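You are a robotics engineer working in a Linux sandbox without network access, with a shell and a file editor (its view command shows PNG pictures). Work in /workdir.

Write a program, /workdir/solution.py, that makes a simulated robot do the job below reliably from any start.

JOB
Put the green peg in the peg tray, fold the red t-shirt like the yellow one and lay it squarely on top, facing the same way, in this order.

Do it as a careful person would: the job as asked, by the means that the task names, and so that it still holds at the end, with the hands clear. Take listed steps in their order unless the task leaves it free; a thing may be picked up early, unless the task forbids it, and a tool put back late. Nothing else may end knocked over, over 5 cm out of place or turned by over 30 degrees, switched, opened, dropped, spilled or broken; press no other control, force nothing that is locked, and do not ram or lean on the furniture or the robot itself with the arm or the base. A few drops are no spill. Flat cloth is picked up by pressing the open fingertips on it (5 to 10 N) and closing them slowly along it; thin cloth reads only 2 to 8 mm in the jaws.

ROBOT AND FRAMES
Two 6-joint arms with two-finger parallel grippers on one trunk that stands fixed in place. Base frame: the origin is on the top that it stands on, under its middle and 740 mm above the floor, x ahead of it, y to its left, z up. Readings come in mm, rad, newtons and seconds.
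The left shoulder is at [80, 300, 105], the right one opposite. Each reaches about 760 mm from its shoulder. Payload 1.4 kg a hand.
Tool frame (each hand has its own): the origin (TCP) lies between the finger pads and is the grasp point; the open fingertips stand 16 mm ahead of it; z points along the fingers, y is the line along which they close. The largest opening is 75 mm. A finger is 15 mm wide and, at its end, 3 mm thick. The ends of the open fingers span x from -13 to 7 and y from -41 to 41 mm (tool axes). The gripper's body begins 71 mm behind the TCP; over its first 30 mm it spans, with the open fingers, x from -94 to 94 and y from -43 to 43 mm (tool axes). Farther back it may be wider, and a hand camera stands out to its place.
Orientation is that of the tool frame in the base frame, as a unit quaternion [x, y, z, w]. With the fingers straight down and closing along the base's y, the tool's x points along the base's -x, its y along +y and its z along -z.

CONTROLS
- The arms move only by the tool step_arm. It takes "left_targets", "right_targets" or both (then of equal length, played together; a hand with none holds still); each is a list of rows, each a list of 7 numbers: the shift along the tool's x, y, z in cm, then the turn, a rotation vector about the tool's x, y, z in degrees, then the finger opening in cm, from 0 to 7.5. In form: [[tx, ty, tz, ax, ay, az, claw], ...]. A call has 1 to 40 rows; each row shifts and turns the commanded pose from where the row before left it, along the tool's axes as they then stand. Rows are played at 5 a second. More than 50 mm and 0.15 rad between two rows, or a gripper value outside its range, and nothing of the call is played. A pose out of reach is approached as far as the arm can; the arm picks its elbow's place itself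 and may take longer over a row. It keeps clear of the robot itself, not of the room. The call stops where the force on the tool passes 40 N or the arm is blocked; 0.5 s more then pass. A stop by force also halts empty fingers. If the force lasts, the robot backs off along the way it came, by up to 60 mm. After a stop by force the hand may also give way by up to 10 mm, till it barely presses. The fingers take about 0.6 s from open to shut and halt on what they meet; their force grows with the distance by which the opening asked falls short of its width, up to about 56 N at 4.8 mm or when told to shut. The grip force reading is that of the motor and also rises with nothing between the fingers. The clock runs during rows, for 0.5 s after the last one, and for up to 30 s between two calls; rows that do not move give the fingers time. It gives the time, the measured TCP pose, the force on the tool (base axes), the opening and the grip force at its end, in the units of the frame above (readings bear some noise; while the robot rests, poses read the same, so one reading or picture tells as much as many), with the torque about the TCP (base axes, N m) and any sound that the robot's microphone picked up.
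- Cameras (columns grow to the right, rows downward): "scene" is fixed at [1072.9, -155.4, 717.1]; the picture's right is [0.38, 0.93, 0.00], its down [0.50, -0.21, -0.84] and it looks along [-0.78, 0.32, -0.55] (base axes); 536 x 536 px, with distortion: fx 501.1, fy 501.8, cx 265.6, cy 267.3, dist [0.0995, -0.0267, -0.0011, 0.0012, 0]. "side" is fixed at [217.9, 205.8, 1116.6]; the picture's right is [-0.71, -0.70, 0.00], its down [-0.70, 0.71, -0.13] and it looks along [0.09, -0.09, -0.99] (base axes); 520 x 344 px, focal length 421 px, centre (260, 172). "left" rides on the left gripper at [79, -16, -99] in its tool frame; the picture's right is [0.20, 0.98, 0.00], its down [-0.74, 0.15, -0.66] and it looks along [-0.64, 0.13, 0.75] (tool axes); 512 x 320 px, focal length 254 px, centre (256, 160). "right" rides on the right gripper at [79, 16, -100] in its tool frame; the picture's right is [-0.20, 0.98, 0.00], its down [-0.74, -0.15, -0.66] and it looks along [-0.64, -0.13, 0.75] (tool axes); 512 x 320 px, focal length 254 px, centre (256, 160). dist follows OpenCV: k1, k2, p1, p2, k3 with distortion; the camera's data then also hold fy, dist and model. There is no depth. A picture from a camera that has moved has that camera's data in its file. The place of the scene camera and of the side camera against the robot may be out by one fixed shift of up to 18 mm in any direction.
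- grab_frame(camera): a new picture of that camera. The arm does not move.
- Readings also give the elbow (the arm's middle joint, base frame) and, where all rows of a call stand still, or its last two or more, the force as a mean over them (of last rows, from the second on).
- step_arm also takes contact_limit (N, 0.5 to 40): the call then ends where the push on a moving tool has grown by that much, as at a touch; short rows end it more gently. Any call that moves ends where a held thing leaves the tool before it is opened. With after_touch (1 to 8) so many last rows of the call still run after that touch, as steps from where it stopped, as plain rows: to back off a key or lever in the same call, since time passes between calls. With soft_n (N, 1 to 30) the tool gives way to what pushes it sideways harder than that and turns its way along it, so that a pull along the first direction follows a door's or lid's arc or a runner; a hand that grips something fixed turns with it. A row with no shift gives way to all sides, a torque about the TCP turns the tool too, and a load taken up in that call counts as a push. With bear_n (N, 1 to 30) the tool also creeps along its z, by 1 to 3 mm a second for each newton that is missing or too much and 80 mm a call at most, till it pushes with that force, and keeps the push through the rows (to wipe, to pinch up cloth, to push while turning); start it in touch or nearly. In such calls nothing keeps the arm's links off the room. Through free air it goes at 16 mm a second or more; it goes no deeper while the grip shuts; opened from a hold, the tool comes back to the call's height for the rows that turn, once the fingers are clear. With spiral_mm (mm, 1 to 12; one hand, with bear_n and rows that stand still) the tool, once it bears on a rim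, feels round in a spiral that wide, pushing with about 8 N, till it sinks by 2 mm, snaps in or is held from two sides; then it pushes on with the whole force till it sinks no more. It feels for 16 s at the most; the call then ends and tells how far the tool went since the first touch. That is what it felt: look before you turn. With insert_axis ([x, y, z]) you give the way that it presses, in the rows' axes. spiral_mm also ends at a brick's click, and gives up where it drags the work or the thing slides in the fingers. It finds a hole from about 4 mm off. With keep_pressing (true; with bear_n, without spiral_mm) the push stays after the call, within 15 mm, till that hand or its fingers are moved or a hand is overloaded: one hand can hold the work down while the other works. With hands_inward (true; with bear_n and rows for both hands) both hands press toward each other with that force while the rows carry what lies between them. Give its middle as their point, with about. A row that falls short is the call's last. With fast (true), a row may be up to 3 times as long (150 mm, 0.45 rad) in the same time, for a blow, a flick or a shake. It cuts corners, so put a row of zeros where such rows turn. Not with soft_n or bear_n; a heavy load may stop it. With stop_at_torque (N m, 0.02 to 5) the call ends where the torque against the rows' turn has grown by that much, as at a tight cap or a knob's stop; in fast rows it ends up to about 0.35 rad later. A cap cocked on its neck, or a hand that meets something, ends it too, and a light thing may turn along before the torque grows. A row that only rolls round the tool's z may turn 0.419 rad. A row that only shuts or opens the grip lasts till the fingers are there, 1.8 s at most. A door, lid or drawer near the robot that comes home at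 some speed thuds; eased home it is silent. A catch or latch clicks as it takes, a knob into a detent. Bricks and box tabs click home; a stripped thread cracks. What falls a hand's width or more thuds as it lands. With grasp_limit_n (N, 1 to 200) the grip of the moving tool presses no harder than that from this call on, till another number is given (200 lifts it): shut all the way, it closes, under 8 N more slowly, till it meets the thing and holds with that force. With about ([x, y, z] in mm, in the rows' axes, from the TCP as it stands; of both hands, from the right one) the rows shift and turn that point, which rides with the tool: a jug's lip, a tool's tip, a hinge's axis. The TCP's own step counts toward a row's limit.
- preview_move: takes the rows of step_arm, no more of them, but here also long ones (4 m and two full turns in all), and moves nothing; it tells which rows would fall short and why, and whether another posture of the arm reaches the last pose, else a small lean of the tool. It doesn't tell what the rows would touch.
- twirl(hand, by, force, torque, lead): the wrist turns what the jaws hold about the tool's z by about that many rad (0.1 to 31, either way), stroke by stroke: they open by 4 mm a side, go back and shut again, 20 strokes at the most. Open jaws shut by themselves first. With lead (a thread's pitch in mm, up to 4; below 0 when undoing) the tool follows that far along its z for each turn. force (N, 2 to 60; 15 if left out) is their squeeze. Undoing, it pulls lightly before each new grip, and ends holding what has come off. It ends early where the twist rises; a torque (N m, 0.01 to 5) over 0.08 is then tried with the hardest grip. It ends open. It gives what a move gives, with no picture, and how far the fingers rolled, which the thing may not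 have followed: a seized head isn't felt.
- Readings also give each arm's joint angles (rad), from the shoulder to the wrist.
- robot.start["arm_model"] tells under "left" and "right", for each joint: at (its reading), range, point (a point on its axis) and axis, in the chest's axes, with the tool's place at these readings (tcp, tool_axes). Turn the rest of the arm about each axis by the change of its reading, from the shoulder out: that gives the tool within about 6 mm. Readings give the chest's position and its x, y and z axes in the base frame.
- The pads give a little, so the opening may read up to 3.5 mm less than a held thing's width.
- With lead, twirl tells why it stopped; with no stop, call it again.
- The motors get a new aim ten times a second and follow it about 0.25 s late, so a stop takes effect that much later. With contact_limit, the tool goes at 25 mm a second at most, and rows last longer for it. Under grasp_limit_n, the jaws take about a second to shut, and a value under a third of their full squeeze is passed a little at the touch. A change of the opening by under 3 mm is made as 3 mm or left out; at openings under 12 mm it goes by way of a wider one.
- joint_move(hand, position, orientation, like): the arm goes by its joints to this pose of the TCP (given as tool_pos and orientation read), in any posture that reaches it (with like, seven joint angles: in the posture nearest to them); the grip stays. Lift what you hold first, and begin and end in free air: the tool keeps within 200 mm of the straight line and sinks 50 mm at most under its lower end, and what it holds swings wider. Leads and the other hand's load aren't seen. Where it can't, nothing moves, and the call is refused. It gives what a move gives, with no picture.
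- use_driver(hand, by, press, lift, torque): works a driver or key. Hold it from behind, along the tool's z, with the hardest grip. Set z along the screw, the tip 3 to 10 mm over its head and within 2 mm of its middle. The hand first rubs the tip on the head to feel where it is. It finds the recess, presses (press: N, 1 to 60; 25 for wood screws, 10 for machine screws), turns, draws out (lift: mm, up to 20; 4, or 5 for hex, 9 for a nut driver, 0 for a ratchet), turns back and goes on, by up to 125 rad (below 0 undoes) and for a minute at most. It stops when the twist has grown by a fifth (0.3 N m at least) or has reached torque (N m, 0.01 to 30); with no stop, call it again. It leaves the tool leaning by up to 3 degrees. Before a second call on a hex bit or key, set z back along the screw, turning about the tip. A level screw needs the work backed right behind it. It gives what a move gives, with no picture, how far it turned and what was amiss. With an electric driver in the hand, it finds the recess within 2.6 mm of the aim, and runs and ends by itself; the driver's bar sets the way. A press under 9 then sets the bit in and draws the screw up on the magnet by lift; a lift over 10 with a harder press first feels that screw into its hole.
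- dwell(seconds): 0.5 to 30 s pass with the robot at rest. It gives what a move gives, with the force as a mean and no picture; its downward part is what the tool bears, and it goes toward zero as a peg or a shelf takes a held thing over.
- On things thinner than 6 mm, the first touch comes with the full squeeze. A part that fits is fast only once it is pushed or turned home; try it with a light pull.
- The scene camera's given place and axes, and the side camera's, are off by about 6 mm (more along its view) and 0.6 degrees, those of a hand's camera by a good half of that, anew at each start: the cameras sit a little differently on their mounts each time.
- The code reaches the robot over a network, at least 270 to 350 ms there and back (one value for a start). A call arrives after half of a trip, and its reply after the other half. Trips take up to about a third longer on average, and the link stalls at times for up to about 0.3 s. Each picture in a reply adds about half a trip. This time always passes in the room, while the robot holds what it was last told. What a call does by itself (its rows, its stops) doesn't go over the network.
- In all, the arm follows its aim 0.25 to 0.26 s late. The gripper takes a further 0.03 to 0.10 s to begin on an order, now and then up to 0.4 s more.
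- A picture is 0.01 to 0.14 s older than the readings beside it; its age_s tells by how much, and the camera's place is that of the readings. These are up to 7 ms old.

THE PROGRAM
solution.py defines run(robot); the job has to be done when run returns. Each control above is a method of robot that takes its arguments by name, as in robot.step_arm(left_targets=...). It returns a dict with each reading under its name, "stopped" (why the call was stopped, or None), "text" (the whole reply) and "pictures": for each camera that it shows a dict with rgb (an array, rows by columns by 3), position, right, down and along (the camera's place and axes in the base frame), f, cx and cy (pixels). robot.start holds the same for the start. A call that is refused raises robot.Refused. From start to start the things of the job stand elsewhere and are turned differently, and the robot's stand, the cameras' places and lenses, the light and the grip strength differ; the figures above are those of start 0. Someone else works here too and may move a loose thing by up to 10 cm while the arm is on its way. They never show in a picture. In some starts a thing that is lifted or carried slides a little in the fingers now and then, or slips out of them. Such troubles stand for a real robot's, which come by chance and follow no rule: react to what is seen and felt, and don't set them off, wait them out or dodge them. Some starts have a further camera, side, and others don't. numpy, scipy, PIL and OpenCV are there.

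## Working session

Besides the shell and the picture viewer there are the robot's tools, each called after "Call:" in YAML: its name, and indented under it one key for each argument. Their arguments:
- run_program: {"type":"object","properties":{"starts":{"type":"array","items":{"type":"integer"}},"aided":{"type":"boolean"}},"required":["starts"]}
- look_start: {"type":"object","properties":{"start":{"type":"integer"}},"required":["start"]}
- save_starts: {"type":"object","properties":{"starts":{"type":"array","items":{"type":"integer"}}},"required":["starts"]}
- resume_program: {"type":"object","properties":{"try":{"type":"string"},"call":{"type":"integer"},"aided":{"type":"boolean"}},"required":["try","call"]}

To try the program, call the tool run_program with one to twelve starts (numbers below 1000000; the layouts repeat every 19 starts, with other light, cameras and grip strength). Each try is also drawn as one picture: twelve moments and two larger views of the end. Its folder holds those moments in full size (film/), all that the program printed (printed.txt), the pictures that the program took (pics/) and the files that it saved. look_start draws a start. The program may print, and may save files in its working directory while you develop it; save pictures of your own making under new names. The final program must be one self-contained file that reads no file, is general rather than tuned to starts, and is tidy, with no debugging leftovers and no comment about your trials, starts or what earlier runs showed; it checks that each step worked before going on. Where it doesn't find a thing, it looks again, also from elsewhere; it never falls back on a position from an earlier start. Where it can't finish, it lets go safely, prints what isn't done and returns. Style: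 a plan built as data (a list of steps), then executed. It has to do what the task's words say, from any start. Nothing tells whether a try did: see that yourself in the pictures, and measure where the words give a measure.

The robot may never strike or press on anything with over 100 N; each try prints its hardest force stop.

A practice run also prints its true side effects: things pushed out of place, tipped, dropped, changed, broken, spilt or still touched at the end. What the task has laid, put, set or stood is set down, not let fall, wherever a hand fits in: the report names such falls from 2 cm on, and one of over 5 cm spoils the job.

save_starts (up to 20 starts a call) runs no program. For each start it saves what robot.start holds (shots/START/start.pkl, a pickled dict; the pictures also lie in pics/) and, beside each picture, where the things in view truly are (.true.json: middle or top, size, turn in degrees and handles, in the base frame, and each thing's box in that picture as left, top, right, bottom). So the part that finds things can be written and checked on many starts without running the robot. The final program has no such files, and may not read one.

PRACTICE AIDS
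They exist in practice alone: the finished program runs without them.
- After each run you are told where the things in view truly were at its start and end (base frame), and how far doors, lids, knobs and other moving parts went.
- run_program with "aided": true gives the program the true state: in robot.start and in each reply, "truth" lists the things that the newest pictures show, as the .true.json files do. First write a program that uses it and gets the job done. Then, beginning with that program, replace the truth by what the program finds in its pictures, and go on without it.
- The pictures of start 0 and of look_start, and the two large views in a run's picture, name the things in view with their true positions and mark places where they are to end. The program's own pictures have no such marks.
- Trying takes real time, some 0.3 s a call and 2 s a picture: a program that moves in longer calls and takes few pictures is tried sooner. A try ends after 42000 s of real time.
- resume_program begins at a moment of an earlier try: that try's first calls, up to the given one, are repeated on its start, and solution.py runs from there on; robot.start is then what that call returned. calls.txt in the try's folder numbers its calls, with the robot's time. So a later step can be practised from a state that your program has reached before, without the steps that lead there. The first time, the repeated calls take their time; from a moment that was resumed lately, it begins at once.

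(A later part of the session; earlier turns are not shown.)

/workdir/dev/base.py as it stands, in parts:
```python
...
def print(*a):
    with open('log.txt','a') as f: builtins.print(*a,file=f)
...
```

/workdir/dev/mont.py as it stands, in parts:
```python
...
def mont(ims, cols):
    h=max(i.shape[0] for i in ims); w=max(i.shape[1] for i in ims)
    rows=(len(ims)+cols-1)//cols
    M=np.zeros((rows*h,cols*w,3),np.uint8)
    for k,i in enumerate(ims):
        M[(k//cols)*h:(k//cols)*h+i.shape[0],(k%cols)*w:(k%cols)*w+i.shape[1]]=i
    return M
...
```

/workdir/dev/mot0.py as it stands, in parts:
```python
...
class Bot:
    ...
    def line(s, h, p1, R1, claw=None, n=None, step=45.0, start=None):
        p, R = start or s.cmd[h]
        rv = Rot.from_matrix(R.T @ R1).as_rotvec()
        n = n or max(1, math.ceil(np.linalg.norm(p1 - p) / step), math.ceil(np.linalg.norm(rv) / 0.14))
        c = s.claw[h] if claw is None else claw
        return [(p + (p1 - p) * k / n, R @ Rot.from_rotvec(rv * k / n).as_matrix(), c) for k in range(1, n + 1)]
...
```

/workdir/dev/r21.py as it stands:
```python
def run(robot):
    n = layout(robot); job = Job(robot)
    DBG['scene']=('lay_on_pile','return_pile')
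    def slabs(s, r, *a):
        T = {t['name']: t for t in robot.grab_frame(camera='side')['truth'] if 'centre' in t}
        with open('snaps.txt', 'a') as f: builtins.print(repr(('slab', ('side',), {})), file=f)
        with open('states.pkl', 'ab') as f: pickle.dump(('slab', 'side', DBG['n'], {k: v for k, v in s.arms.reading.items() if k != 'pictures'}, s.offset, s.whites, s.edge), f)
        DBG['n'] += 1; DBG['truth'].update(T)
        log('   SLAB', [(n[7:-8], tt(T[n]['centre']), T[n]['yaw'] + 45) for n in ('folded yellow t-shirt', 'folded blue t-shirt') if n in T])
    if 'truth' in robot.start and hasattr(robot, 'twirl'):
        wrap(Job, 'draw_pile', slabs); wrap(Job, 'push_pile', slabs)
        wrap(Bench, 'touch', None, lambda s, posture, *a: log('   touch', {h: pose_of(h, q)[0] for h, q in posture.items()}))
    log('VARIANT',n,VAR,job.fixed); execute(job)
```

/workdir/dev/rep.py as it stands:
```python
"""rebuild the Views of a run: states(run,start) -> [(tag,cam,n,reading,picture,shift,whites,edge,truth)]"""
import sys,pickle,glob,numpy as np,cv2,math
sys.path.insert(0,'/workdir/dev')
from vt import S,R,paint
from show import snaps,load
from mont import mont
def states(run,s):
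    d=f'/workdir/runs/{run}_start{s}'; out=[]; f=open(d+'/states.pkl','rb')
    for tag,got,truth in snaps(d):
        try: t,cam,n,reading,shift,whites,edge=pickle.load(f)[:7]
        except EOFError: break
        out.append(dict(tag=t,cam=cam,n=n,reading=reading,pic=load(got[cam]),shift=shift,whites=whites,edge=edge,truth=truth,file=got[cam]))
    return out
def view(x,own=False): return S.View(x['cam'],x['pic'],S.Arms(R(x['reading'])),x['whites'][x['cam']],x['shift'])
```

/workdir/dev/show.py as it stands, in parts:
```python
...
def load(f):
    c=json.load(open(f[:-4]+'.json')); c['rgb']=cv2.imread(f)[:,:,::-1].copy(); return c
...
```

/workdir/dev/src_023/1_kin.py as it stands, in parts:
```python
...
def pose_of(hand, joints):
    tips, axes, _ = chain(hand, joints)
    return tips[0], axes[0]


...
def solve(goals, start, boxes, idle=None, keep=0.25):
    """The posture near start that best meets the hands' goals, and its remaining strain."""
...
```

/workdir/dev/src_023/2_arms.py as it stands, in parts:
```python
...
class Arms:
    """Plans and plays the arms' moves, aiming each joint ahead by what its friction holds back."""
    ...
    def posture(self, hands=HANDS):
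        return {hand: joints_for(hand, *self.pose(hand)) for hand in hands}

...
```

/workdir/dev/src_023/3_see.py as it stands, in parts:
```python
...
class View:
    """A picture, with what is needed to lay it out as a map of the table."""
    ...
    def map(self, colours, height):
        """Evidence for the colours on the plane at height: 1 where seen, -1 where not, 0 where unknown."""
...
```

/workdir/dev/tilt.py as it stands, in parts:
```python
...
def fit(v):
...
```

```bash
cd /workdir; cat > dev/tilt3.py <<'E'
import sys,re,os; sys.path.insert(0,'/workdir/dev')
from tilt import *
np.set_printoptions(precision=1,suppress=True,linewidth=220,sign=' ')
def jac(h,q):
    A=S.pose_of(h,q)[1]; return np.column_stack([Rot.from_matrix(S.pose_of(h,q+1e-4*np.eye(6)[i])[1]@A.T).as_rotvec()/1e-4 for i in (3,4,5)])
ims=[]
for s in sorted(map(int,os.listdir('/workdir/shots')),key=lambda s:(s%19,s)):
    d=pickle.load(open(f'/workdir/shots/{s}/start.pkl','rb')); a=S.Arms(R(d)); line=f'{s:>7} L{s%19:<2}'
    for h in ('left','right','side','scene'):
        v=S.View(h,d['pictures'][h],a); p,n,m,ss=fit(v)
        if h in S.HANDS: p=np.linalg.solve(jac(h,a.posture()[h]),p)
        line+=f' | {h[:2]} {p!s:18} n {n:2d}/{m:2d}'
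        if h in S.HANDS and s<8:
            im=v.picture['rgb'][:,:,::-1].copy()
            for q in ss: cv2.line(im,tuple(q[2].astype(int).tolist()),tuple(q[3].astype(int).tolist()),(0,255,0),1)
            ims.append(cv2.resize(im,None,fx=.7,fy=.7))
    if s%19 in (0,3,4,5,7,8,9,16): print(line)
cv2.imwrite('/workdir/dev/o.png',mont(ims,4))
E
python3 dev/tilt3.py
```

```text
      0 L0  | le [-2.6  4.3 -5. ]   n 17/29 | ri [ 1.  -0.4  3.7]   n 93/94 | si [-0.8 -1.  -0. ]   n 94/113 | sc [ 0.3 -0.9 -0.9]   n 38/68
     19 L0  | le [-2.5  2.9 -4. ]   n 13/32 | ri [ 0.7 -0.3  3.9]   n 81/83 | si [ 0.2 -0.4  0.1]   n 98/106 | sc [ 0.6  0.1  0.2]   n 68/104
     38 L0  | le [-1.1  1.  -2.4]   n 14/28 | ri [ 1.   0.1  3.3]   n 105/109 | si [ 0.1  0.2  0.2]   n 112/120 | sc [ 0.8 -1.  -0.7]   n 41/78
   1045 L0  | le [-1.9  3.6 -4.3]   n 12/29 | ri [ 1.2  0.   3.7]   n 99/101 | si [ 0.1 -0.   0.1]   n 103/110 | sc [ 0.6 -1.  -0.2]   n 51/85
      3 L3  | le [-3.5 -2.7 -1.5]   n 14/24 | ri [-1.8  0.2  0.8]   n 76/78 | si [-0.5 -0.4  0.2]   n 104/114 | sc [ 1.  -0.8 -0.2]   n 51/86
     22 L3  | le [-2.4 -1.4 -1.1]   n 21/30 | ri [-1.9  0.1  0.5]   n 102/104 | si [ 0.  -0.1 -0.1]   n 60/80 | sc [-0.2 -0.8 -0.4]   n 79/110
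    136 L3  | le [-2.9 -2.3 -1.8]   n 21/33 | ri [-1.6 -0.2  0.4]   n 102/105 | si [-0.1  0.3 -0.2]   n 66/95 | sc [ 0.2 -1.6 -0.4]   n 52/93
    174 L3  | le [-3.2 -1.6 -1.2]   n 20/31 | ri [-1.3  0.1  0.6]   n 94/98 | si [-0.4  0.2 -0.1]   n 89/102 | sc [ 0.9  1.4 -0.1]   n 43/82
   1048 L3  | le [-3.2 -2.  -1.7]   n 17/29 | ri [-1.6 -0.3  0.7]   n 97/100 | si [-1.   0.5  0.1]   n 71/94 | sc [ 0.5  0.5 -0.1]   n 59/88
  55559 L3  | le [-3.2 -2.1 -1.8]   n 17/29 | ri [-1.7 -0.1  0.5]   n 80/85 | si [-0.3 -0.3  0.2]   n 71/91 | sc [-0.3  0.4  0.4]   n 62/88
 856789 L3  | le [-3.5 -2.6 -1.5]   n 17/30 | ri [-1.8 -0.2  1. ]   n 97/98 | si [-0.3 -0.  -0.4]   n 76/99 | sc [-0.1  0.5  0.1]   n 50/79
      4 L4  | le [ 3.5  0.   1.3]   n 15/25 | ri [-0.6  2.1  0.7]   n 85/88 | si [-0.2  0.2 -0.1]   n 94/106 | sc [ 0.1  0.5  0.1]   n 41/85
     23 L4  | le [ 3.6  0.2  1.1]   n 13/30 | ri [-1.   2.1  0.7]   n 90/96 | si [ 0.4  0.   0.1]   n 59/78 | sc [ 0.5 -0.1 -0.1]   n 53/79
   1049 L4  | le [ 4.2 -0.3  1.3]   n 13/29 | ri [-0.5  2.4  0.7]   n 91/92 | si [ 0.3 -0.2 -0.3]   n 104/117 | sc [ 1.2 -0.6 -0.3]   n 44/73
 345671 L4  | le [ 4.   0.4  1.5]   n 10/24 | ri [-0.9  2.   0.9]   n 95/98 | si [ 0.3 -0.  -0.1]   n 130/145 | sc [-0.4  0.5 -0.2]   n 72/105
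 456783 L4  | le [ 3.6  0.2  1.5]   n 16/30 | ri [-1.2  2.3  0.8]   n 95/98 | si [-0.1  0.1  0.1]   n 114/136 | sc [ 0.1  1.  -0.2]   n 48/83
 567895 L4  | le [ 4.   0.4  1.1]   n 16/34 | ri [-0.9  2.   0.9]   n 74/78 | si [ 0.   0.   0.2]   n 74/100 | sc [ 0.6  1.3 -0.3]   n 62/103
      5 L5  | le [ 12.9  16.3   4. ] n  7/16 | ri [-3.3 -0.6  2.1]   n 89/92 | si [-0.1  0.4 -0. ]   n 100/118 | sc [ 1.1 -0.3  0.7]   n 53/91
     24 L5  | le [-2.3  1.8  3.6]   n 16/24 | ri [-3.5 -0.6  2.1]   n 98/102 | si [ 0.3  0.  -0.4]   n 102/112 | sc [ 0.4  0.7  0.4]   n 32/62
    100 L5  | le [-2.5  1.9  3.5]   n 18/29 | ri [-3.  -0.7  1.7]   n 99/102 | si [-0.2  0.1  0.1]   n 98/111 | sc [ 0.1  0.4  0. ]   n 31/81
    119 L5  | le [-2.8  1.8  3.7]   n 17/26 | ri [-2.8 -0.2  2.2]   n 101/105 | si [-0.1  0.1 -0. ]   n 103/124 | sc [ 2.1  0.5  0.6]   n 32/83
    138 L5  | le [-2.3  1.9  3.2]   n 15/24 | ri [-3.1 -0.1  2.1]   n 97/99 | si [ 0.1  0.2  0.3]   n 105/119 | sc [ 0.1 -0.   0.3]   n 51/86
    176 L5  | le [-2.7  2.2  3.4]   n 11/22 | ri [-3.3 -0.5  2. ]   n 71/75 | si [-0.2 -0.   0.1]   n 29/44 | sc [-0.   0.5  0. ]   n 30/77
    195 L5  | le [-2.3  1.9  3.4]   n 14/24 | ri [-2.7 -0.2  1.9]   n 99/101 | si [ 0.1 -0.   0.3]   n 96/112 | sc [ 0.7  0.  -0.2]   n 36/71
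    214 L5  | le [-3.2  1.9  3.1]   n 16/25 | ri [-3.1 -0.8  1.9]   n 95/97 | si [ 0.4  0.1 -0.3]   n 89/104 | sc [ 0.5  0.7 -0.3]   n 36/77
    233 L5  | le [-2.4  1.8  3.5]   n 13/19 | ri [-3.1 -0.6  2.1]   n 101/103 | si [ 0.2  0.1 -0.2]   n 44/62 | sc [ 0.   0.5  0.3]   n 42/83
   1050 L5  | le [-2.7  2.   3.3]   n 11/23 | ri [-2.9 -0.9  2.4]   n 80/84 | si [ 0.2 -0.2  0.1]   n 100/115 | sc [ 0.6  0.4 -0.1]   n 56/95
      7 L7  | le [ 2.3 -0.9  0.4]   n 13/29 | ri [ 3.1 -1.9  4. ]   n 100/104 | si [ 0.2  0.   0.2]   n 87/99 | sc [ 0.6  0.  -0.4]   n 50/85
     26 L7  | le [ 3.1 -0.8  0.7]   n 16/28 | ri [ 2.7 -1.7  3.9]   n 97/103 | si [-0.4 -0.2 -0.2]   n 63/84 | sc [ 0.3 -0.  -0.6]   n 21/53
   1052 L7  | le [ 0.3 -3.5  0.2]   n 14/28 | ri [ 2.8 -1.9  4.1]   n 101/104 | si [-0.4  0.  -0.1]   n 64/83 | sc [ 1.1  0.3  0.1]   n 25/58
      8 L8  | le [ 0.5  0.9  0.5]   n 14/41 | ri [ 0.9 -1.  -2.3]   n 105/106 | si [-0.2  0.1  0.1]   n 104/120 | sc [-0.2  0.3 -0.1]   n 50/83
     27 L8  | le [ 0.6  1.2  0.1]   n 11/43 | ri [ 0.8 -1.1 -2.4]   n 104/107 | si [ 0.4  0.1  0.1]   n 101/113 | sc [ 0.4 -0.1 -0.1]   n 43/67
    103 L8  | le [ 0.4  0.9 -0.3]   n 14/46 | ri [ 1.1 -1.3 -2.1]   n 99/99 | si [ 0.3  0.2 -0.2]   n 77/99 | sc [ 0.5  0.3  0.5]   n 50/89
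   1053 L8  | le [ 0.9  0.9  0.2]   n 15/50 | ri [ 1.4 -0.8 -2.7]   n 101/106 | si [-0.1 -0.3 -0.1]   n 128/131 | sc [ 1.   0.5 -0.5]   n 44/79
  44449 L8  | le [ 1.   0.5 -0. ]   n 12/39 | ri [ 1.1 -1.  -2.8]   n 101/104 | si [ 0.1  0.1 -0.1]   n 98/118 | sc [ 1.3  0.1  0.4]   n 46/84
 734567 L8  | le [-0.5  0.2  0.4]   n 11/40 | ri [ 1.5 -1.1 -2.5]   n 103/106 | si [-0.2 -0.3 -0. ]   n 113/125 | sc [-0.2  0.4  0. ]   n 44/70
      9 L9  | le [ 3.9 -1.7  0.9]   n 11/30 | ri [ 1.5  0.2  1.7]   n 100/101 | si [ 0.2 -0.2 -0.1]   n 58/79 | sc [ 0.2 -0.2 -0.3]   n 51/89
     28 L9  | le [ 4.5 -0.6  1.3]   n 12/32 | ri [ 1.6 -0.1  1.8]   n 98/99 | si [ 0.1 -0.5 -0.3]   n 60/81 | sc [ 0.4  0.1 -0.3]   n 38/74
   1054 L9  | le [ 4.6 -0.7  1.2]   n 10/40 | ri [ 1.1  0.1  2.2]   n 79/81 | si [-0.4 -0.2 -0.2]   n 59/76 | sc [-0.2  0.2 -0.3]   n 51/95
 890121 L9  | le [ -5.9 -11.3   1.8] n 12/24 | ri [ 1.5  0.   1.9]   n 94/96 | si [ 0.4 -0.2  0. ]   n 52/70 | sc [ 0.7 -0.8 -1. ]   n 44/73
     16 L16 | le [ 3.8 -0.3  1.9]   n 22/43 | ri [ 4.5 -0.4 -2.2]   n 90/92 | si [ 0.  -0.4 -0.4]   n 145/156 | sc [ 0.9  1.  -0.1]   n 66/102
     35 L16 | le [ 4.7  3.3  0.2]   n 16/36 | ri [ 4.8 -0.1 -2.1]   n 84/90 | si [-0.4  0.3  0.2]   n 99/111 | sc [-0.3  0.1 -0.8]   n 64/105
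   1042 L16 | le [ 1.  -2.3  1.6]   n 15/32 | ri [ 4.7  0.1 -2.1]   n 86/87 | si [-0.1  0.2  0.1]   n 126/134 | sc [-1.1  0.2  0.2]   n 75/98
 500001 L16 | le [ 3.9  1.6  1. ]   n 13/34 | ri [ 4.2 -0.6 -2.4]   n 91/93 | si [ 0.1  0.1  0. ]   n 104/114 | sc [-0.2 -0.2 -0.1]   n 63/92
```

View /workdir/dev/o.png

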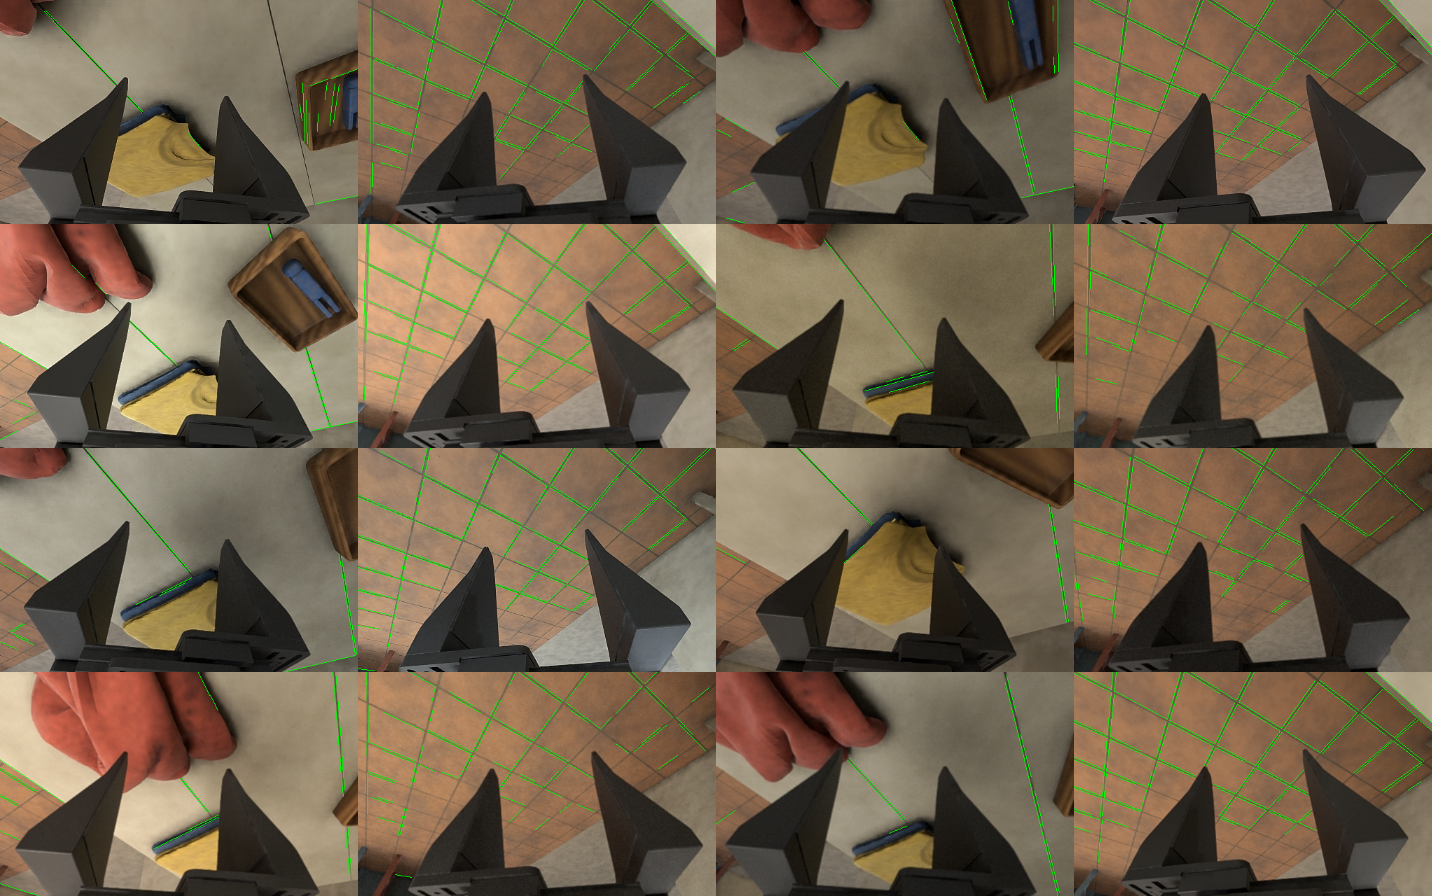

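```bash
cd /workdir; for d in 024_start125 021_start125 022_start144 024_start119 024_start176 024_start136 024_start103; do echo "--- $d"; awk '/== fetch_pile/{f=1} /== lay_on_pile/{f=0} f' runs/$d/log.txt | grep -v "truth\|rows\|right at\|left at \[ *4[67]..\? *3" | cut -c1-170 | head -16; done
```

```text
--- 024_start125
== fetch_pile call 53
   STANCE fetch_pile left [ 736.  -176.3   42. ] tilt 34 off 1 slant 0.0
   touch {'left': array([ 736. , -176.3,   42. ])}
     left at [ 740.1 -177.1   98.4] err [ 4.1 -0.8 11.4] jerr [-0.2 -0.7 -0.5 -0.5  1.1  0. ] tilt 39 open 0.0 F [-7.9 -1.4 -1.3]
     left at [ 735.3 -171.4   41.3] err [ 21.7 -12.5  42.9] jerr [-0.  -3.1 -1.3 -3.5  0.7  0.1] tilt 33 open 0.0 F [ 1.1 -0.4  8.7]
     left at [ 367.2 -184.8   16.7] err [16.5  1.2  6.2] jerr [ 0.7 -0.5 -0.9  0.4  3.6  0.5] tilt 5 open 0.0 F [ 7.4 -1.1  5.2]
     left at [ 347.3 -188.7  133.1] err [-1.5 -0.6  3.1] jerr [ 0.2 -0.4 -0.2  0.1 -0.9 -0.3] tilt 6 open 0.0 F [ 0.4  1.  -1. ]
   SLAB [('yellow', [435, -187, 10], 82.0), ('blue', [762, -163, 10], 93.0)]
     left at [476.9 301.3 235.5] err [-0.5 -5.   2.5] jerr [-0.1 -0.9  0.1  0.3 -1.  -0.2] tilt 46 open 0.0 F [0.9 1.3 3.5]
   pile [ 426. -192.   39.] 84 true [([435, -187, 10], 82.0), ([762, -163, 10], 93.0)]
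   done? fetch_pile True
   done? lay_on_pile False
--- 021_start125
== fetch_pile call 46
   STANCE fetch_pile left [ 734.  -176.3   42. ] tilt 34 off 1 slant 0.0
   touch {'left': array([ 734. , -176.3,   42. ])}
     left at [ 738.2 -175.3  101.6] err [ 4.2  1.  14.6] jerr [-0.1 -1.3 -0.1 -0.5  1.3  0. ] tilt 39 open 0.0 F [-10.2  -2.5  -2.3]
     left at [ 737.4 -170.6   40.6] err [ 25.8 -11.7  42.2] jerr [ 0.1 -2.7 -1.8 -3.9  1.1  0.1] tilt 33 open 0.0 F [ 6.8  0.6 12.1]
     left at [ 377.9 -186.9   35.5] err [32.8 -1.  24.9] jerr [ 1.3 -3.  -1.6  0.5  6.9  1.3] tilt 8 open 0.0 F [ 6.5  1.4 12.8]
     left at [ 343.7 -190.1  131.1] err [ 0.7 -2.   1.1] jerr [ 0.4 -0.2  0.  -0.5 -0.7 -0.6] tilt 6 open 0.0 F [-0.6  1.9 -2.2]
   SLAB [('yellow', [419, -175, 31], 92.0), ('blue', [417, -177, 10], 90.0)]
     left at [476.7 301.9 233.5] err [-0.8 -4.5  0.6] jerr [-0.  -0.3 -0.1  0.7 -0.9 -0.3] tilt 45 open 0.0 F [0.8 1.2 4. ]
   pile [ 412. -182.   39.] 93 true [([419, -175, 31], 92.0), ([417, -177, 10], 90.0)]
   done? fetch_pile True
   done? lay_on_pile False
--- 022_start144
== fetch_pile call 48
   STANCE fetch_pile left [ 738.  -170.5   42. ] tilt 34 off 1 slant 0.0
   touch {'left': array([ 738. , -170.5,   42. ])}
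     left at [ 744.1 -177.5  106.9] err [ 6.1 -6.9 19.9] jerr [-0.5 -0.4 -2.3 -0.5  0.9 -0.3] tilt 40 open 0.0 F [0.8 0.3 2.3]
     left at [ 734.2 -167.7   41.4] err [ 18.8 -14.4  42.9] jerr [-0.3 -3.5 -0.5 -3.8  0.4 -0.3] tilt 33 open 0.0 F [-2.6 -1.   7.9]
     left at [ 387.6 -184.8   35.5] err [34.7 -2.4 24.6] jerr [ 1.4 -3.2 -1.3 -0.4  6.9  1.7] tilt 8 open 0.0 F [ 6.3  0.4 13.4]
     left at [ 348.5 -185.3  130.4] err [-2.6 -0.9  0.4] jerr [ 0.  -0.8  1.  -1.  -0.8 -0.1] tilt 6 open 0.0 F [ 0.3  0.8 -0.8]
   SLAB [('yellow', [429, -175, 31], 92.0), ('blue', [426, -177, 10], 90.0)]
     left at [478.4 302.4 232.9] err [ 0.9 -4.  -0.1] jerr [ 0.  -0.4  0.3 -0.  -1.1 -0.5] tilt 45 open 0.0 F [1.1 0.9 3.3]
   pile [ 424. -176.   39.] 94 true [([429, -175, 31], 92.0), ([426, -177, 10], 90.0)]
   done? fetch_pile True
   done? lay_on_pile False
--- 024_start119
== fetch_pile call 51
   touch {'left': array([ 566. , -174.5,   42. ])}
     left at [ 566.8 -176.8   92. ] err [ 0.8 -2.4  5. ] jerr [-0.6 -0.3 -0.6 -0.   1.3 -0.2] tilt 12 open 0.0 F [-0.7  0.4  2.5]
     left at [ 566.2 -175.7   33.7] err [ 8.7 -9.5 35.6] jerr [-0.2 -3.6 -2.   0.2  0.8 -0.7] tilt 6 open 0.0 F [-0.3  2.  13. ]
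     left at [ 369.2 -186.1   33.9] err [30.2 -5.  22.3] jerr [ 1.1 -2.7 -1.4 -0.3  6.3  1.2] tilt 7 open 0.0 F [7.2 1.1 9. ]
     left at [ 339.4 -183.2  134.3] err [ 1.1 -0.8  4.3] jerr [ 0.3 -1.   0.4 -0.6 -0.2 -0.2] tilt 6 open 0.0 F [-0.1  0.  -1.2]
   SLAB [('yellow', [397, -181, 31], 92.0), ('blue', [395, -182, 10], 89.0)]
     left at [478.1 303.4 239.7] err [ 0.7 -3.   6.7] jerr [-0.6 -0.7 -0.6  0.1  0.2 -0.6] tilt 47 open 0.0 F [0.7 1.1 3.6]
   pile [ 402. -180.   39.] 92 true [([397, -181, 31], 92.0), ([395, -182, 10], 89.0)]
   done? fetch_pile True
   done? lay_on_pile False
--- 024_start176
== fetch_pile call 53
   touch {'left': array([ 570. , -174.1,   42. ])}
     left at [ 573.7 -178.5   94.1] err [ 3.7 -4.5  7.1] jerr [-0.5 -0.1 -1.3 -0.2  1.2 -0. ] tilt 13 open 0.0 F [-3.5 -0.5 -0.7]
     left at [ 569.8 -174.8   34.1] err [ 9.  -9.5 36.4] jerr [-0.3 -3.7 -2.   0.2  0.9 -0.6] tilt 6 open 0.0 F [ 2.4  0.9 15.1]
     left at [ 381.3 -185.    34.5] err [34.9 -6.5 22.9] jerr [ 1.3 -2.2 -2.3 -0.1  7.   1.5] tilt 8 open 0.0 F [ 7.5  1.3 10.5]
     left at [ 348.4 -183.4  136.8] err [ 2.4 -3.7  6.8] jerr [ 0.2 -0.1 -1.5  0.3  0.1 -0.5] tilt 6 open 0.0 F [ 1.   1.3 -1.8]
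   SLAB [('yellow', [403, -182, 31], 90.0), ('blue', [401, -185, 10], 87.0)]
     left at [474.7 302.8 237.8] err [-2.8 -3.6  4.8] jerr [-0.8 -1.  -0.3  0.7  0.7 -0.2] tilt 46 open 0.0 F [0.8 0.2 2.8]
   pile [ 412. -184.   39.] 91 true [([403, -182, 31], 90.0), ([401, -185, 10], 87.0)]
   done? fetch_pile True
   done? lay_on_pile False
--- 024_start136
== fetch_pile call 51
   STANCE fetch_pile left [ 730.  -173.6   42. ] tilt 33 off 1 slant 0.1
   touch {'left': array([ 730. , -173.6,   42. ])}
     left at [ 731.2 -172.6   95.7] err [1.2 1.  8.7] jerr [-0.2 -0.5 -0.9  0.7  1.1 -0.1] tilt 37 open 0.0 F [-9.4 -1.3 -1.5]
     left at [ 730.1 -166.3   36.4] err [ 22.6 -10.3  37.9] jerr [ 0.1 -2.7 -1.3 -3.5  0.9  0.3] tilt 31 open 0.0 F [-1.   0.   7.4]
     left at [ 373.8 -187.    35.6] err [ 32.  -11.5  23.7] jerr [ 1.2 -2.9 -2.  -1.3  6.   1.2] tilt 8 open 0.0 F [ 6.4  1.2 12.4]
     left at [ 338.8 -180.4  130.7] err [ 0.2 -1.4  0.7] jerr [ 0.3 -0.3  0.3 -0.6 -0.6  0. ] tilt 5 open 0.0 F [-1.1  1.  -1.2]
   SLAB [('yellow', [399, -185, 31], 93.0), ('blue', [395, -186, 10], 90.0)]
     left at [475.9 306.1 237.4] err [-1.5 -0.2  4.5] jerr [ 0.4 -0.4 -0.6  0.4 -0.4 -0.2] tilt 46 open 0.0 F [0.5 0.3 3.4]
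   pile [ 402. -182.   39.] 94 true [([399, -185, 31], 93.0), ([395, -186, 10], 90.0)]
   done? fetch_pile True
   done? lay_on_pile False
--- 024_start103
== fetch_pile call 83
   STANCE fetch_pile left [ 742.  -168.9   42. ] tilt 34 off 1 slant 0.1
   touch {'left': array([ 742. , -168.9,   42. ])}
     left at [ 743.7 -168.4   95.7] err [1.6 0.5 8.7] jerr [-0.2 -1.4  1.  -1.   1.1  0.3] tilt 39 open 0.0 F [-9.3 -2.5 -2. ]
     left at [ 743.  -164.9   41.7] err [ 23.6 -13.   43.2] jerr [ 0.  -3.2 -1.  -4.3  0.5  0.1] tilt 34 open 0.0 F [ 5.1  1.4 12.2]
     left at [ 379.3 -184.9   35.1] err [31.6 -0.9 24.4] jerr [ 1.2 -2.8 -1.8  0.7  6.7  1.5] tilt 8 open 0.0 F [ 6.2  0.8 11.7]
     left at [ 343.9 -191.6  131. ] err [-0.7 -4.4  1. ] jerr [ 0.2 -0.4  0.4 -1.2 -1.  -0.3] tilt 6 open 0.0 F [-0.1  0.6 -1.1]
   SLAB [('yellow', [424, -172, 31], 93.0), ('blue', [420, -171, 10], 91.0)]
     left at [476.4 301.4 235. ] err [-1.  -4.9  2. ] jerr [ 0.1 -0.9  0.1  0.4 -1.2 -0.5] tilt 46 open 0.0 F [ 0.2 -0.1  2.7]
   pile [ 418. -176.   39.] 94 true [([424, -172, 31], 93.0), ([420, -171, 10], 91.0)]
   done? fetch_pile True
   done? lay_on_pile False
```

```bash
cd /workdir; cat dev/ed.py src/mk.sh; rm -rf dev/src_024; mkdir dev/src_024; cp src/*.py dev/src_024/; grep -n "solve_afresh\|solve(\|strain(\|DEEPEST\|\.boxes" src/*.py dev/fake2.py dev/r21.py | cut -c1-170
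```

```text
def sub(f,a,b,n=1):
    f='/workdir/src/'+f if '/' not in f else f
    s=open(f).read(); assert a in s,(f,a); open(f,'w').write(s.replace(a,b) if n==0 else s.replace(a,b,n))
def block(f,start,end,new):
    """replace from start up to (not including) end"""
    f='/workdir/src/'+f if '/' not in f else f
    s=open(f).read(); i=s.index(start); j=s.index(end,i+1) if end else len(s); open(f,'w').write(s[:i]+new+s[j:])
#!/bin/sh
cd /workdir; cat src/[0-9]_*.py "$@" > solution.py
src/1_kin.py:139:def strain(hand, goal, wrists, boxes):
src/1_kin.py:158:def solve(goals, start, boxes, idle=None, keep=0.25):
src/1_kin.py:167:            term, balls = strain(hand, goal, wrists[:, 3 * index:3 * index + 3], boxes)
src/1_kin.py:179:        step = -np.linalg.solve(slopes @ slopes.T + 0.3 * np.eye(count), slopes @ rows[0])
src/1_kin.py:190:def solve_afresh(hand, goal, boxes):
src/1_kin.py:194:    return min((solve({hand: goal}, {hand: seed}, boxes, keep=0.02) for seed in seeds), key=lambda found: found[1])
src/2_arms.py:9:CLEAR_HEIGHT, DEEPEST, HOLDING = 115.0, 46.0, 0.7
src/2_arms.py:33:        aims[hand] = joints - min(force, DEEPEST / (levers ** 2 / STIFFNESS).sum()) * levers / STIFFNESS
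src/2_arms.py:68:        self.robot, self.reading, self.boxes, self.astray = robot, robot.start, [], set()
src/2_arms.py:89:            posture, cost = solve(goals, posture, self.boxes, idle)
src/4_work.py:68:            arms.travel(solve_afresh("left", goal, arms.boxes)[0], 0)
src/4_work.py:128:            options.append([(hand, goal, solve_afresh(hand, goal, arms.boxes)[0][hand]) for goal in goals])
src/5_job.py:111:        self.arms.boxes = [self.tray, self.pile]
src/5_job.py:139:        closing, pointing, arms.boxes = -left_of(way), 0.22 * way - UP, [self.tray]
src/5_job.py:141:        posture = solve_afresh("left", gripping(start, closing, pointing), arms.boxes)[0]
```

```bash
cd /workdir; ls; ls src dev | head -150; wc -l src/*.py; cat src/mk.sh
```

```text
dev
log.txt
pics
runs
shots
solution.py
src
start0
dev:
balls.pkl
base.py
bstats.py
chk1.py
col.pkl
col.py
e1.py
e2.py
e3.py
e4.py
ed.py
fake.py
fake2.py
fin.py
fit2.py
fit3.py
fit4.py
fitcol.py
fitj.py
hang.py
kin.py
last.py
laypinch.py
linetab.py
m_scene_0.png
m_scene_1.png
m_scene_2.png
m_side_0.png
m_side_1.png
m_side_2.png
misstab.py
mk.sh
mont.py
mot0.py
o.png
o1.png
o2.png
o5.png
opt0.py
ortho.py
pinchstats.py
r10.py
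r11.py
r12.py
r13.py
r14.py
r15.py
r16.py
r17.py
r19.py
r20.py
r21.py
r23.py
rep.py
seq.py
show.py
sol_019.py
src_011
src_012
src_013
src_014
src_015
src_016
src_017
src_019
src_020
src_021
src_022
src_023
src_024
t1.py
t10.py
t11.py
t12.py
t13.py
t14.py
t15.py
t16.py
t17.py
t18.py
t19.py
t2.py
t20.py
t21.py
t22.py
t23.py
t24.py
t3.py
t4.py
t5.py
t6.py
t7.py
t8.py
t9.py
tilt.py
tilt2.py
tilt3.py
tips.py
tr.py
tr2.py
vt.py

src:
1_kin.py
2_arms.py
3_see.py
4_work.py
5_job.py
dbg.py
mk.sh
  194 src/1_kin.py
  178 src/2_arms.py
  224 src/3_see.py
  229 src/4_work.py
  392 src/5_job.py
   89 src/dbg.py
 1306 total
#!/bin/sh
cd /workdir; cat src/[0-9]_*.py "$@" > solution.py
```

```bash
cd /workdir; cat -n src/1_kin.py
```

```text
     1	"""Put the green peg in its tray, then fold the red t-shirt and lay it on the pile.
     2	
     3	Lengths are in mm.  All places are in the table's frame: the base frame turned so that ALONG runs
     4	along the table's front edge, toward the pile, and INWARD away from that edge.  A hand's place is
     5	that of its fingertips.
     6	"""
     7	import contextlib
     8	import itertools
     9	import math
    10	import re
    11	from collections import namedtuple
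    12	
    13	import cv2
    14	import numpy as np
    15	from scipy import ndimage
    16	from scipy.spatial.transform import Rotation
    17	
    18	# ---------------------------------------------------------------------------------- geometry
    19	
    20	ALONG, INWARD, UP = np.eye(3)
    21	FLAT = np.array([1.0, 1.0, 0.0])
    22	
    23	
    24	def at(x, y, z=0.0):
    25	    return np.array([x, y, z], float)
    26	
    27	
    28	def length(vector):
    29	    return float(np.linalg.norm(vector))
    30	
    31	
    32	def unit(vector):
    33	    return vector / max(length(vector), 1e-9)
    34	
    35	
    36	def toward(angle):
    37	    return at(math.cos(angle), math.sin(angle))
    38	
    39	
    40	def bearing(vector):
    41	    return math.atan2(vector[1], vector[0])
    42	
    43	
    44	def left_of(vector):
    45	    return at(-vector[1], vector[0])
    46	
    47	
    48	def turned(angle):
    49	    return np.column_stack([toward(angle), left_of(toward(angle)), UP])
    50	
    51	
    52	def wrapped(angle, period=2 * math.pi):
    53	    return (angle + period / 2) % period - period / 2
    54	
    55	
    56	# -------------------------------------------------------------------------------- kinematics
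    57	
    58	HANDS = ("left", "right")
    59	MOUNT_ANGLE = math.pi / 4
    60	TO_TABLE = turned(-MOUNT_ANGLE)
    61	FOOT = {"left": TO_TABLE @ at(60, 300), "right": TO_TABLE @ at(60, -300)}
    62	POLE = unit(TO_TABLE @ at(-0.28, 0, 1))
    63	TIP = at(-3, 0, 16)
    64	SHOULDER_OUT, SHOULDER_UP, UPPER_ARM, FOREARM, FOREARM_BEND = 20.0, 105.0, 264.0, 252.2, 0.2402
    65	WRIST, HAND, CRANK = 74.0, 166.3 + TIP[2], 44.0 + TIP[0]
    66	LOW = np.array([-2.5 - MOUNT_ANGLE, -1.53, 0.30, -1.535, -1.535, -2.059])
    67	HIGH = np.array([2.5 - MOUNT_ANGLE, 2.05, 3.05, 1.535, 1.535, 2.059])
    68	SPARE = np.array([0.1, 0.1, 0.1, 0.1, 0.1, 0.06])
    69	PARKED = {"left": np.array([0.55, -0.55, 1.9, 1.0, 0, 0]), "right": np.array([-1.45, -0.45, 1.8, 1.0, 0, 0])}
    70	
    71	# Balls that cover a hand (tool axes) and, after them, the links behind it.
    72	HAND_BALLS = np.array([[79, 0, -99], [30, 0, -120], [-44, 0, -105], [-70, 0, -88], [-20, 0, -45], [-44, 0, -166]]) - TIP
    73	RADII = np.array([24, 18, 50, 40, 28, 45, 40, 48, 40, 42, 45, 55, 45.0])
    74	
    75	
    76	def chain(hand, joints):
    77	    """Fingertip places, tool axes and covering balls for rows of (pan, shoulder, elbow, pitch, yaw, roll)."""
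    78	    pan, lift, bend, pitch, yaw, roll = np.atleast_2d(joints).T[:, :, None]
    79	    out, side = np.cos(pan) * ALONG + np.sin(pan) * INWARD, np.cos(pan) * INWARD - np.sin(pan) * ALONG
    80	
    81	    def ray(angle):
    82	        return np.sin(angle) * out + np.cos(angle) * UP
    83	
    84	    shoulder = FOOT[hand] + SHOULDER_UP * UP + SHOULDER_OUT * out
    85	    elbow = shoulder + UPPER_ARM * ray(lift)
    86	    wrist = elbow + FOREARM * ray(lift + bend - FOREARM_BEND)
    87	    link, belly = ray(lift + bend + pitch), ray(lift + bend + pitch + math.pi / 2)
    88	    knuckle = wrist + WRIST * link
    89	    z, flank = np.cos(yaw) * link + np.sin(yaw) * side, np.cos(yaw) * side - np.sin(yaw) * link
    90	    x, y = np.cos(roll) * belly + np.sin(roll) * flank, np.cos(roll) * flank - np.sin(roll) * belly
    91	    tips, axes = knuckle + HAND * z + CRANK * x, np.stack([x, y, z], 2)
    92	    links = [knuckle - 55 * belly, wrist, wrist - 35 * belly, (2 * wrist + elbow) / 3, (wrist + 2 * elbow) / 3,
    93	             elbow, (elbow + shoulder) / 2]
    94	    balls = np.concatenate([tips[:, None] + np.einsum("nij,kj->nki", axes, HAND_BALLS), np.stack(links, 1)], 1)
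    95	    return tips, axes, balls
    96	
    97	
    98	def pose_of(hand, joints):
    99	    tips, axes, _ = chain(hand, joints)
   100	    return tips[0], axes[0]
   101	
   102	
   103	def reach_with(hand, tip, wrists):
   104	    """Joints that bring the fingertips to tip with each row of (slope, yaw, roll), and the spans they need."""
   105	    slope, yaw, roll = wrists.T
   106	    ahead = WRIST + HAND * np.cos(yaw) - CRANK * np.sin(roll) * np.sin(yaw)
   107	    aside = HAND * np.sin(yaw) + CRANK * np.sin(roll) * np.cos(yaw)
   108	    offset = (tip - FOOT[hand]) * FLAT
   109	    swing = np.arcsin(np.clip(aside / max(length(offset), 1.0), -0.99, 0.99))
   110	    out = length(offset) * np.cos(swing) - SHOULDER_OUT - ahead * np.sin(slope) - CRANK * np.cos(roll) * np.cos(slope)
   111	    up = tip[2] - SHOULDER_UP - ahead * np.cos(slope) + CRANK * np.cos(roll) * np.sin(slope)
   112	    span = np.hypot(out, up)
   113	    cosine = np.clip((span ** 2 - UPPER_ARM ** 2 - FOREARM ** 2) / (2 * UPPER_ARM * FOREARM), -0.999, 0.9999)
   114	    bend = np.arccos(cosine) + FOREARM_BEND
   115	    lift = np.arctan2(out, up) - np.arctan2(FOREARM * np.sqrt(1 - cosine ** 2), UPPER_ARM + FOREARM * cosine)
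   116	    return np.stack([bearing(offset) - swing, lift, bend, slope - lift - bend, yaw, roll], 1), span
   117	
   118	
   119	def joints_for(hand, tip, axes):
   120	    x, _, z = axes.T
   121	    out = unit((tip - HAND * z - CRANK * x - FOOT[hand]) * FLAT)
   122	    slope = wrapped(math.atan2(z @ out, z[2]) - 2.5) + 2.5
   123	    belly = math.cos(slope) * out - math.sin(slope) * UP
   124	    yaw = math.asin(np.clip(z @ left_of(out), -1, 1))
   125	    roll = math.atan2(x @ np.cross(z, belly), x @ belly)
   126	    return reach_with(hand, tip, np.array([[slope, yaw, roll]]))[0][0]
   127	
   128	
   129	# A hand's goal: where its fingertips go, and wishes (line in the tool, its direction, weight) for its attitude.
   130	Goal = namedtuple("Goal", "tip wishes")
   131	CLOSING, FINGERS = np.eye(3)[1:]
   132	
   133	
   134	def gripping(tip, closing, pointing=-UP):
   135	    """The goal with the fingers pointing that way and both fingertips level on the line of closing."""
   136	    return Goal(tip, [(CLOSING, closing, at(4, 4, 30)), (FINGERS, unit(pointing), 2.0)])
   137	
   138	
   139	def strain(hand, goal, wrists, boxes):
   140	    """How far each candidate wrist misses the wishes, the joint ranges and the room it needs; and its balls."""
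   141	    joints, span = reach_with(hand, goal.tip, wrists)
   142	    _, axes, balls = chain(hand, joints)
   143	    near = balls[:, :9]
   144	    terms = [weight * (axes @ line - direction) for line, direction, weight in goal.wishes]
   145	    terms.append(0.6 * np.maximum(0, span - 498)[:, None])
   146	    terms.append(60 * np.maximum(0, np.maximum(LOW + SPARE - joints, joints - HIGH + SPARE)))
   147	    girth = np.interp(balls[:, :, 2], (130, 190), (78, 62))
   148	    overlaps = [RADII + 5 - balls[:, :, 2], RADII + girth - np.linalg.norm(np.cross(balls, POLE), axis=2)]
   149	    for other, foot in FOOT.items():
   150	        count, room = (6, 80) if other == hand else (9, 70)
   151	        overlaps.append(RADII[:count] + room - np.linalg.norm((balls[:, :count] - foot) * FLAT, axis=2))
   152	    for box in boxes:
   153	        outside = np.abs((near - box.centre * FLAT) @ turned(box.angle)) - at(*np.divide(box.size, 2), box.centre[2])
   154	        overlaps.append(RADII[:9] + 5 - np.linalg.norm(np.maximum(0, outside), axis=2))
   155	    return np.concatenate(terms + [0.3 * np.maximum(0, overlap) for overlap in overlaps], 1), balls
   156	
   157	
   158	def solve(goals, start, boxes, idle=None, keep=0.25):
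   159	    """The posture near start that best meets the hands' goals, and its remaining strain."""
   160	    first = np.concatenate([[start[hand][1:4].sum(), *start[hand][4:]] for hand in goals])
   161	    count = len(first)
   162	    resting = [chain(hand, joints)[2] for hand, joints in (idle or {}).items()]
   163	
   164	    def residuals(wrists):
   165	        terms, bodies = [keep * (wrists - first)], list(resting)
   166	        for index, (hand, goal) in enumerate(goals.items()):
   167	            term, balls = strain(hand, goal, wrists[:, 3 * index:3 * index + 3], boxes)
   168	            terms.append(term)
   169	            bodies.append(balls)
   170	        if len(bodies) == 2:
   171	            gaps = np.linalg.norm(bodies[0][:, :, None] - bodies[1][:, None], axis=3) - RADII[:, None] - RADII
   172	            terms.append(0.15 * np.maximum(0, 35 - gaps).reshape(len(wrists), -1))
   173	        return np.concatenate(terms, 1)
   174	
   175	    wrists, probes = first, np.vstack([np.zeros(count), 1e-5 * np.eye(count)])
   176	    for _ in range(30):
   177	        rows = residuals(wrists + probes)
   178	        slopes = (rows[1:] - rows[0]) / 1e-5
   179	        step = -np.linalg.solve(slopes @ slopes.T + 0.3 * np.eye(count), slopes @ rows[0])
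   180	        trials = wrists + np.outer([0, 1, 0.5, 0.25, 0.1, 0.03], step * min(1, 0.5 / (np.abs(step).max() + 1e-9)))
   181	        costs = (residuals(trials) ** 2).sum(1)
   182	        wrists = trials[costs.argmin()]
   183	        if costs.min() > costs[0] - 1e-3:
   184	            break
   185	    posture = {hand: reach_with(hand, goal.tip, wrists[None, 3 * index:3 * index + 3])[0][0]
   186	               for index, (hand, goal) in enumerate(goals.items())}
   187	    return posture, float((residuals(wrists[None])[0, count:] ** 2).sum())
   188	
   189	
   190	def solve_afresh(hand, goal, boxes):
   191	    """One arm's best joints for a goal, from whichever way round the wrist gets there."""
   192	    slope = 2.9 - max(0.0, goal.tip[2] - 100) / 250
   193	    seeds = reach_with(hand, goal.tip, np.array([[slope, 0, roll] for roll in (-1.4, 0, 1.4)]))[0]
   194	    return min((solve({hand: goal}, {hand: seed}, boxes, keep=0.02) for seed in seeds), key=lambda found: found[1])
```

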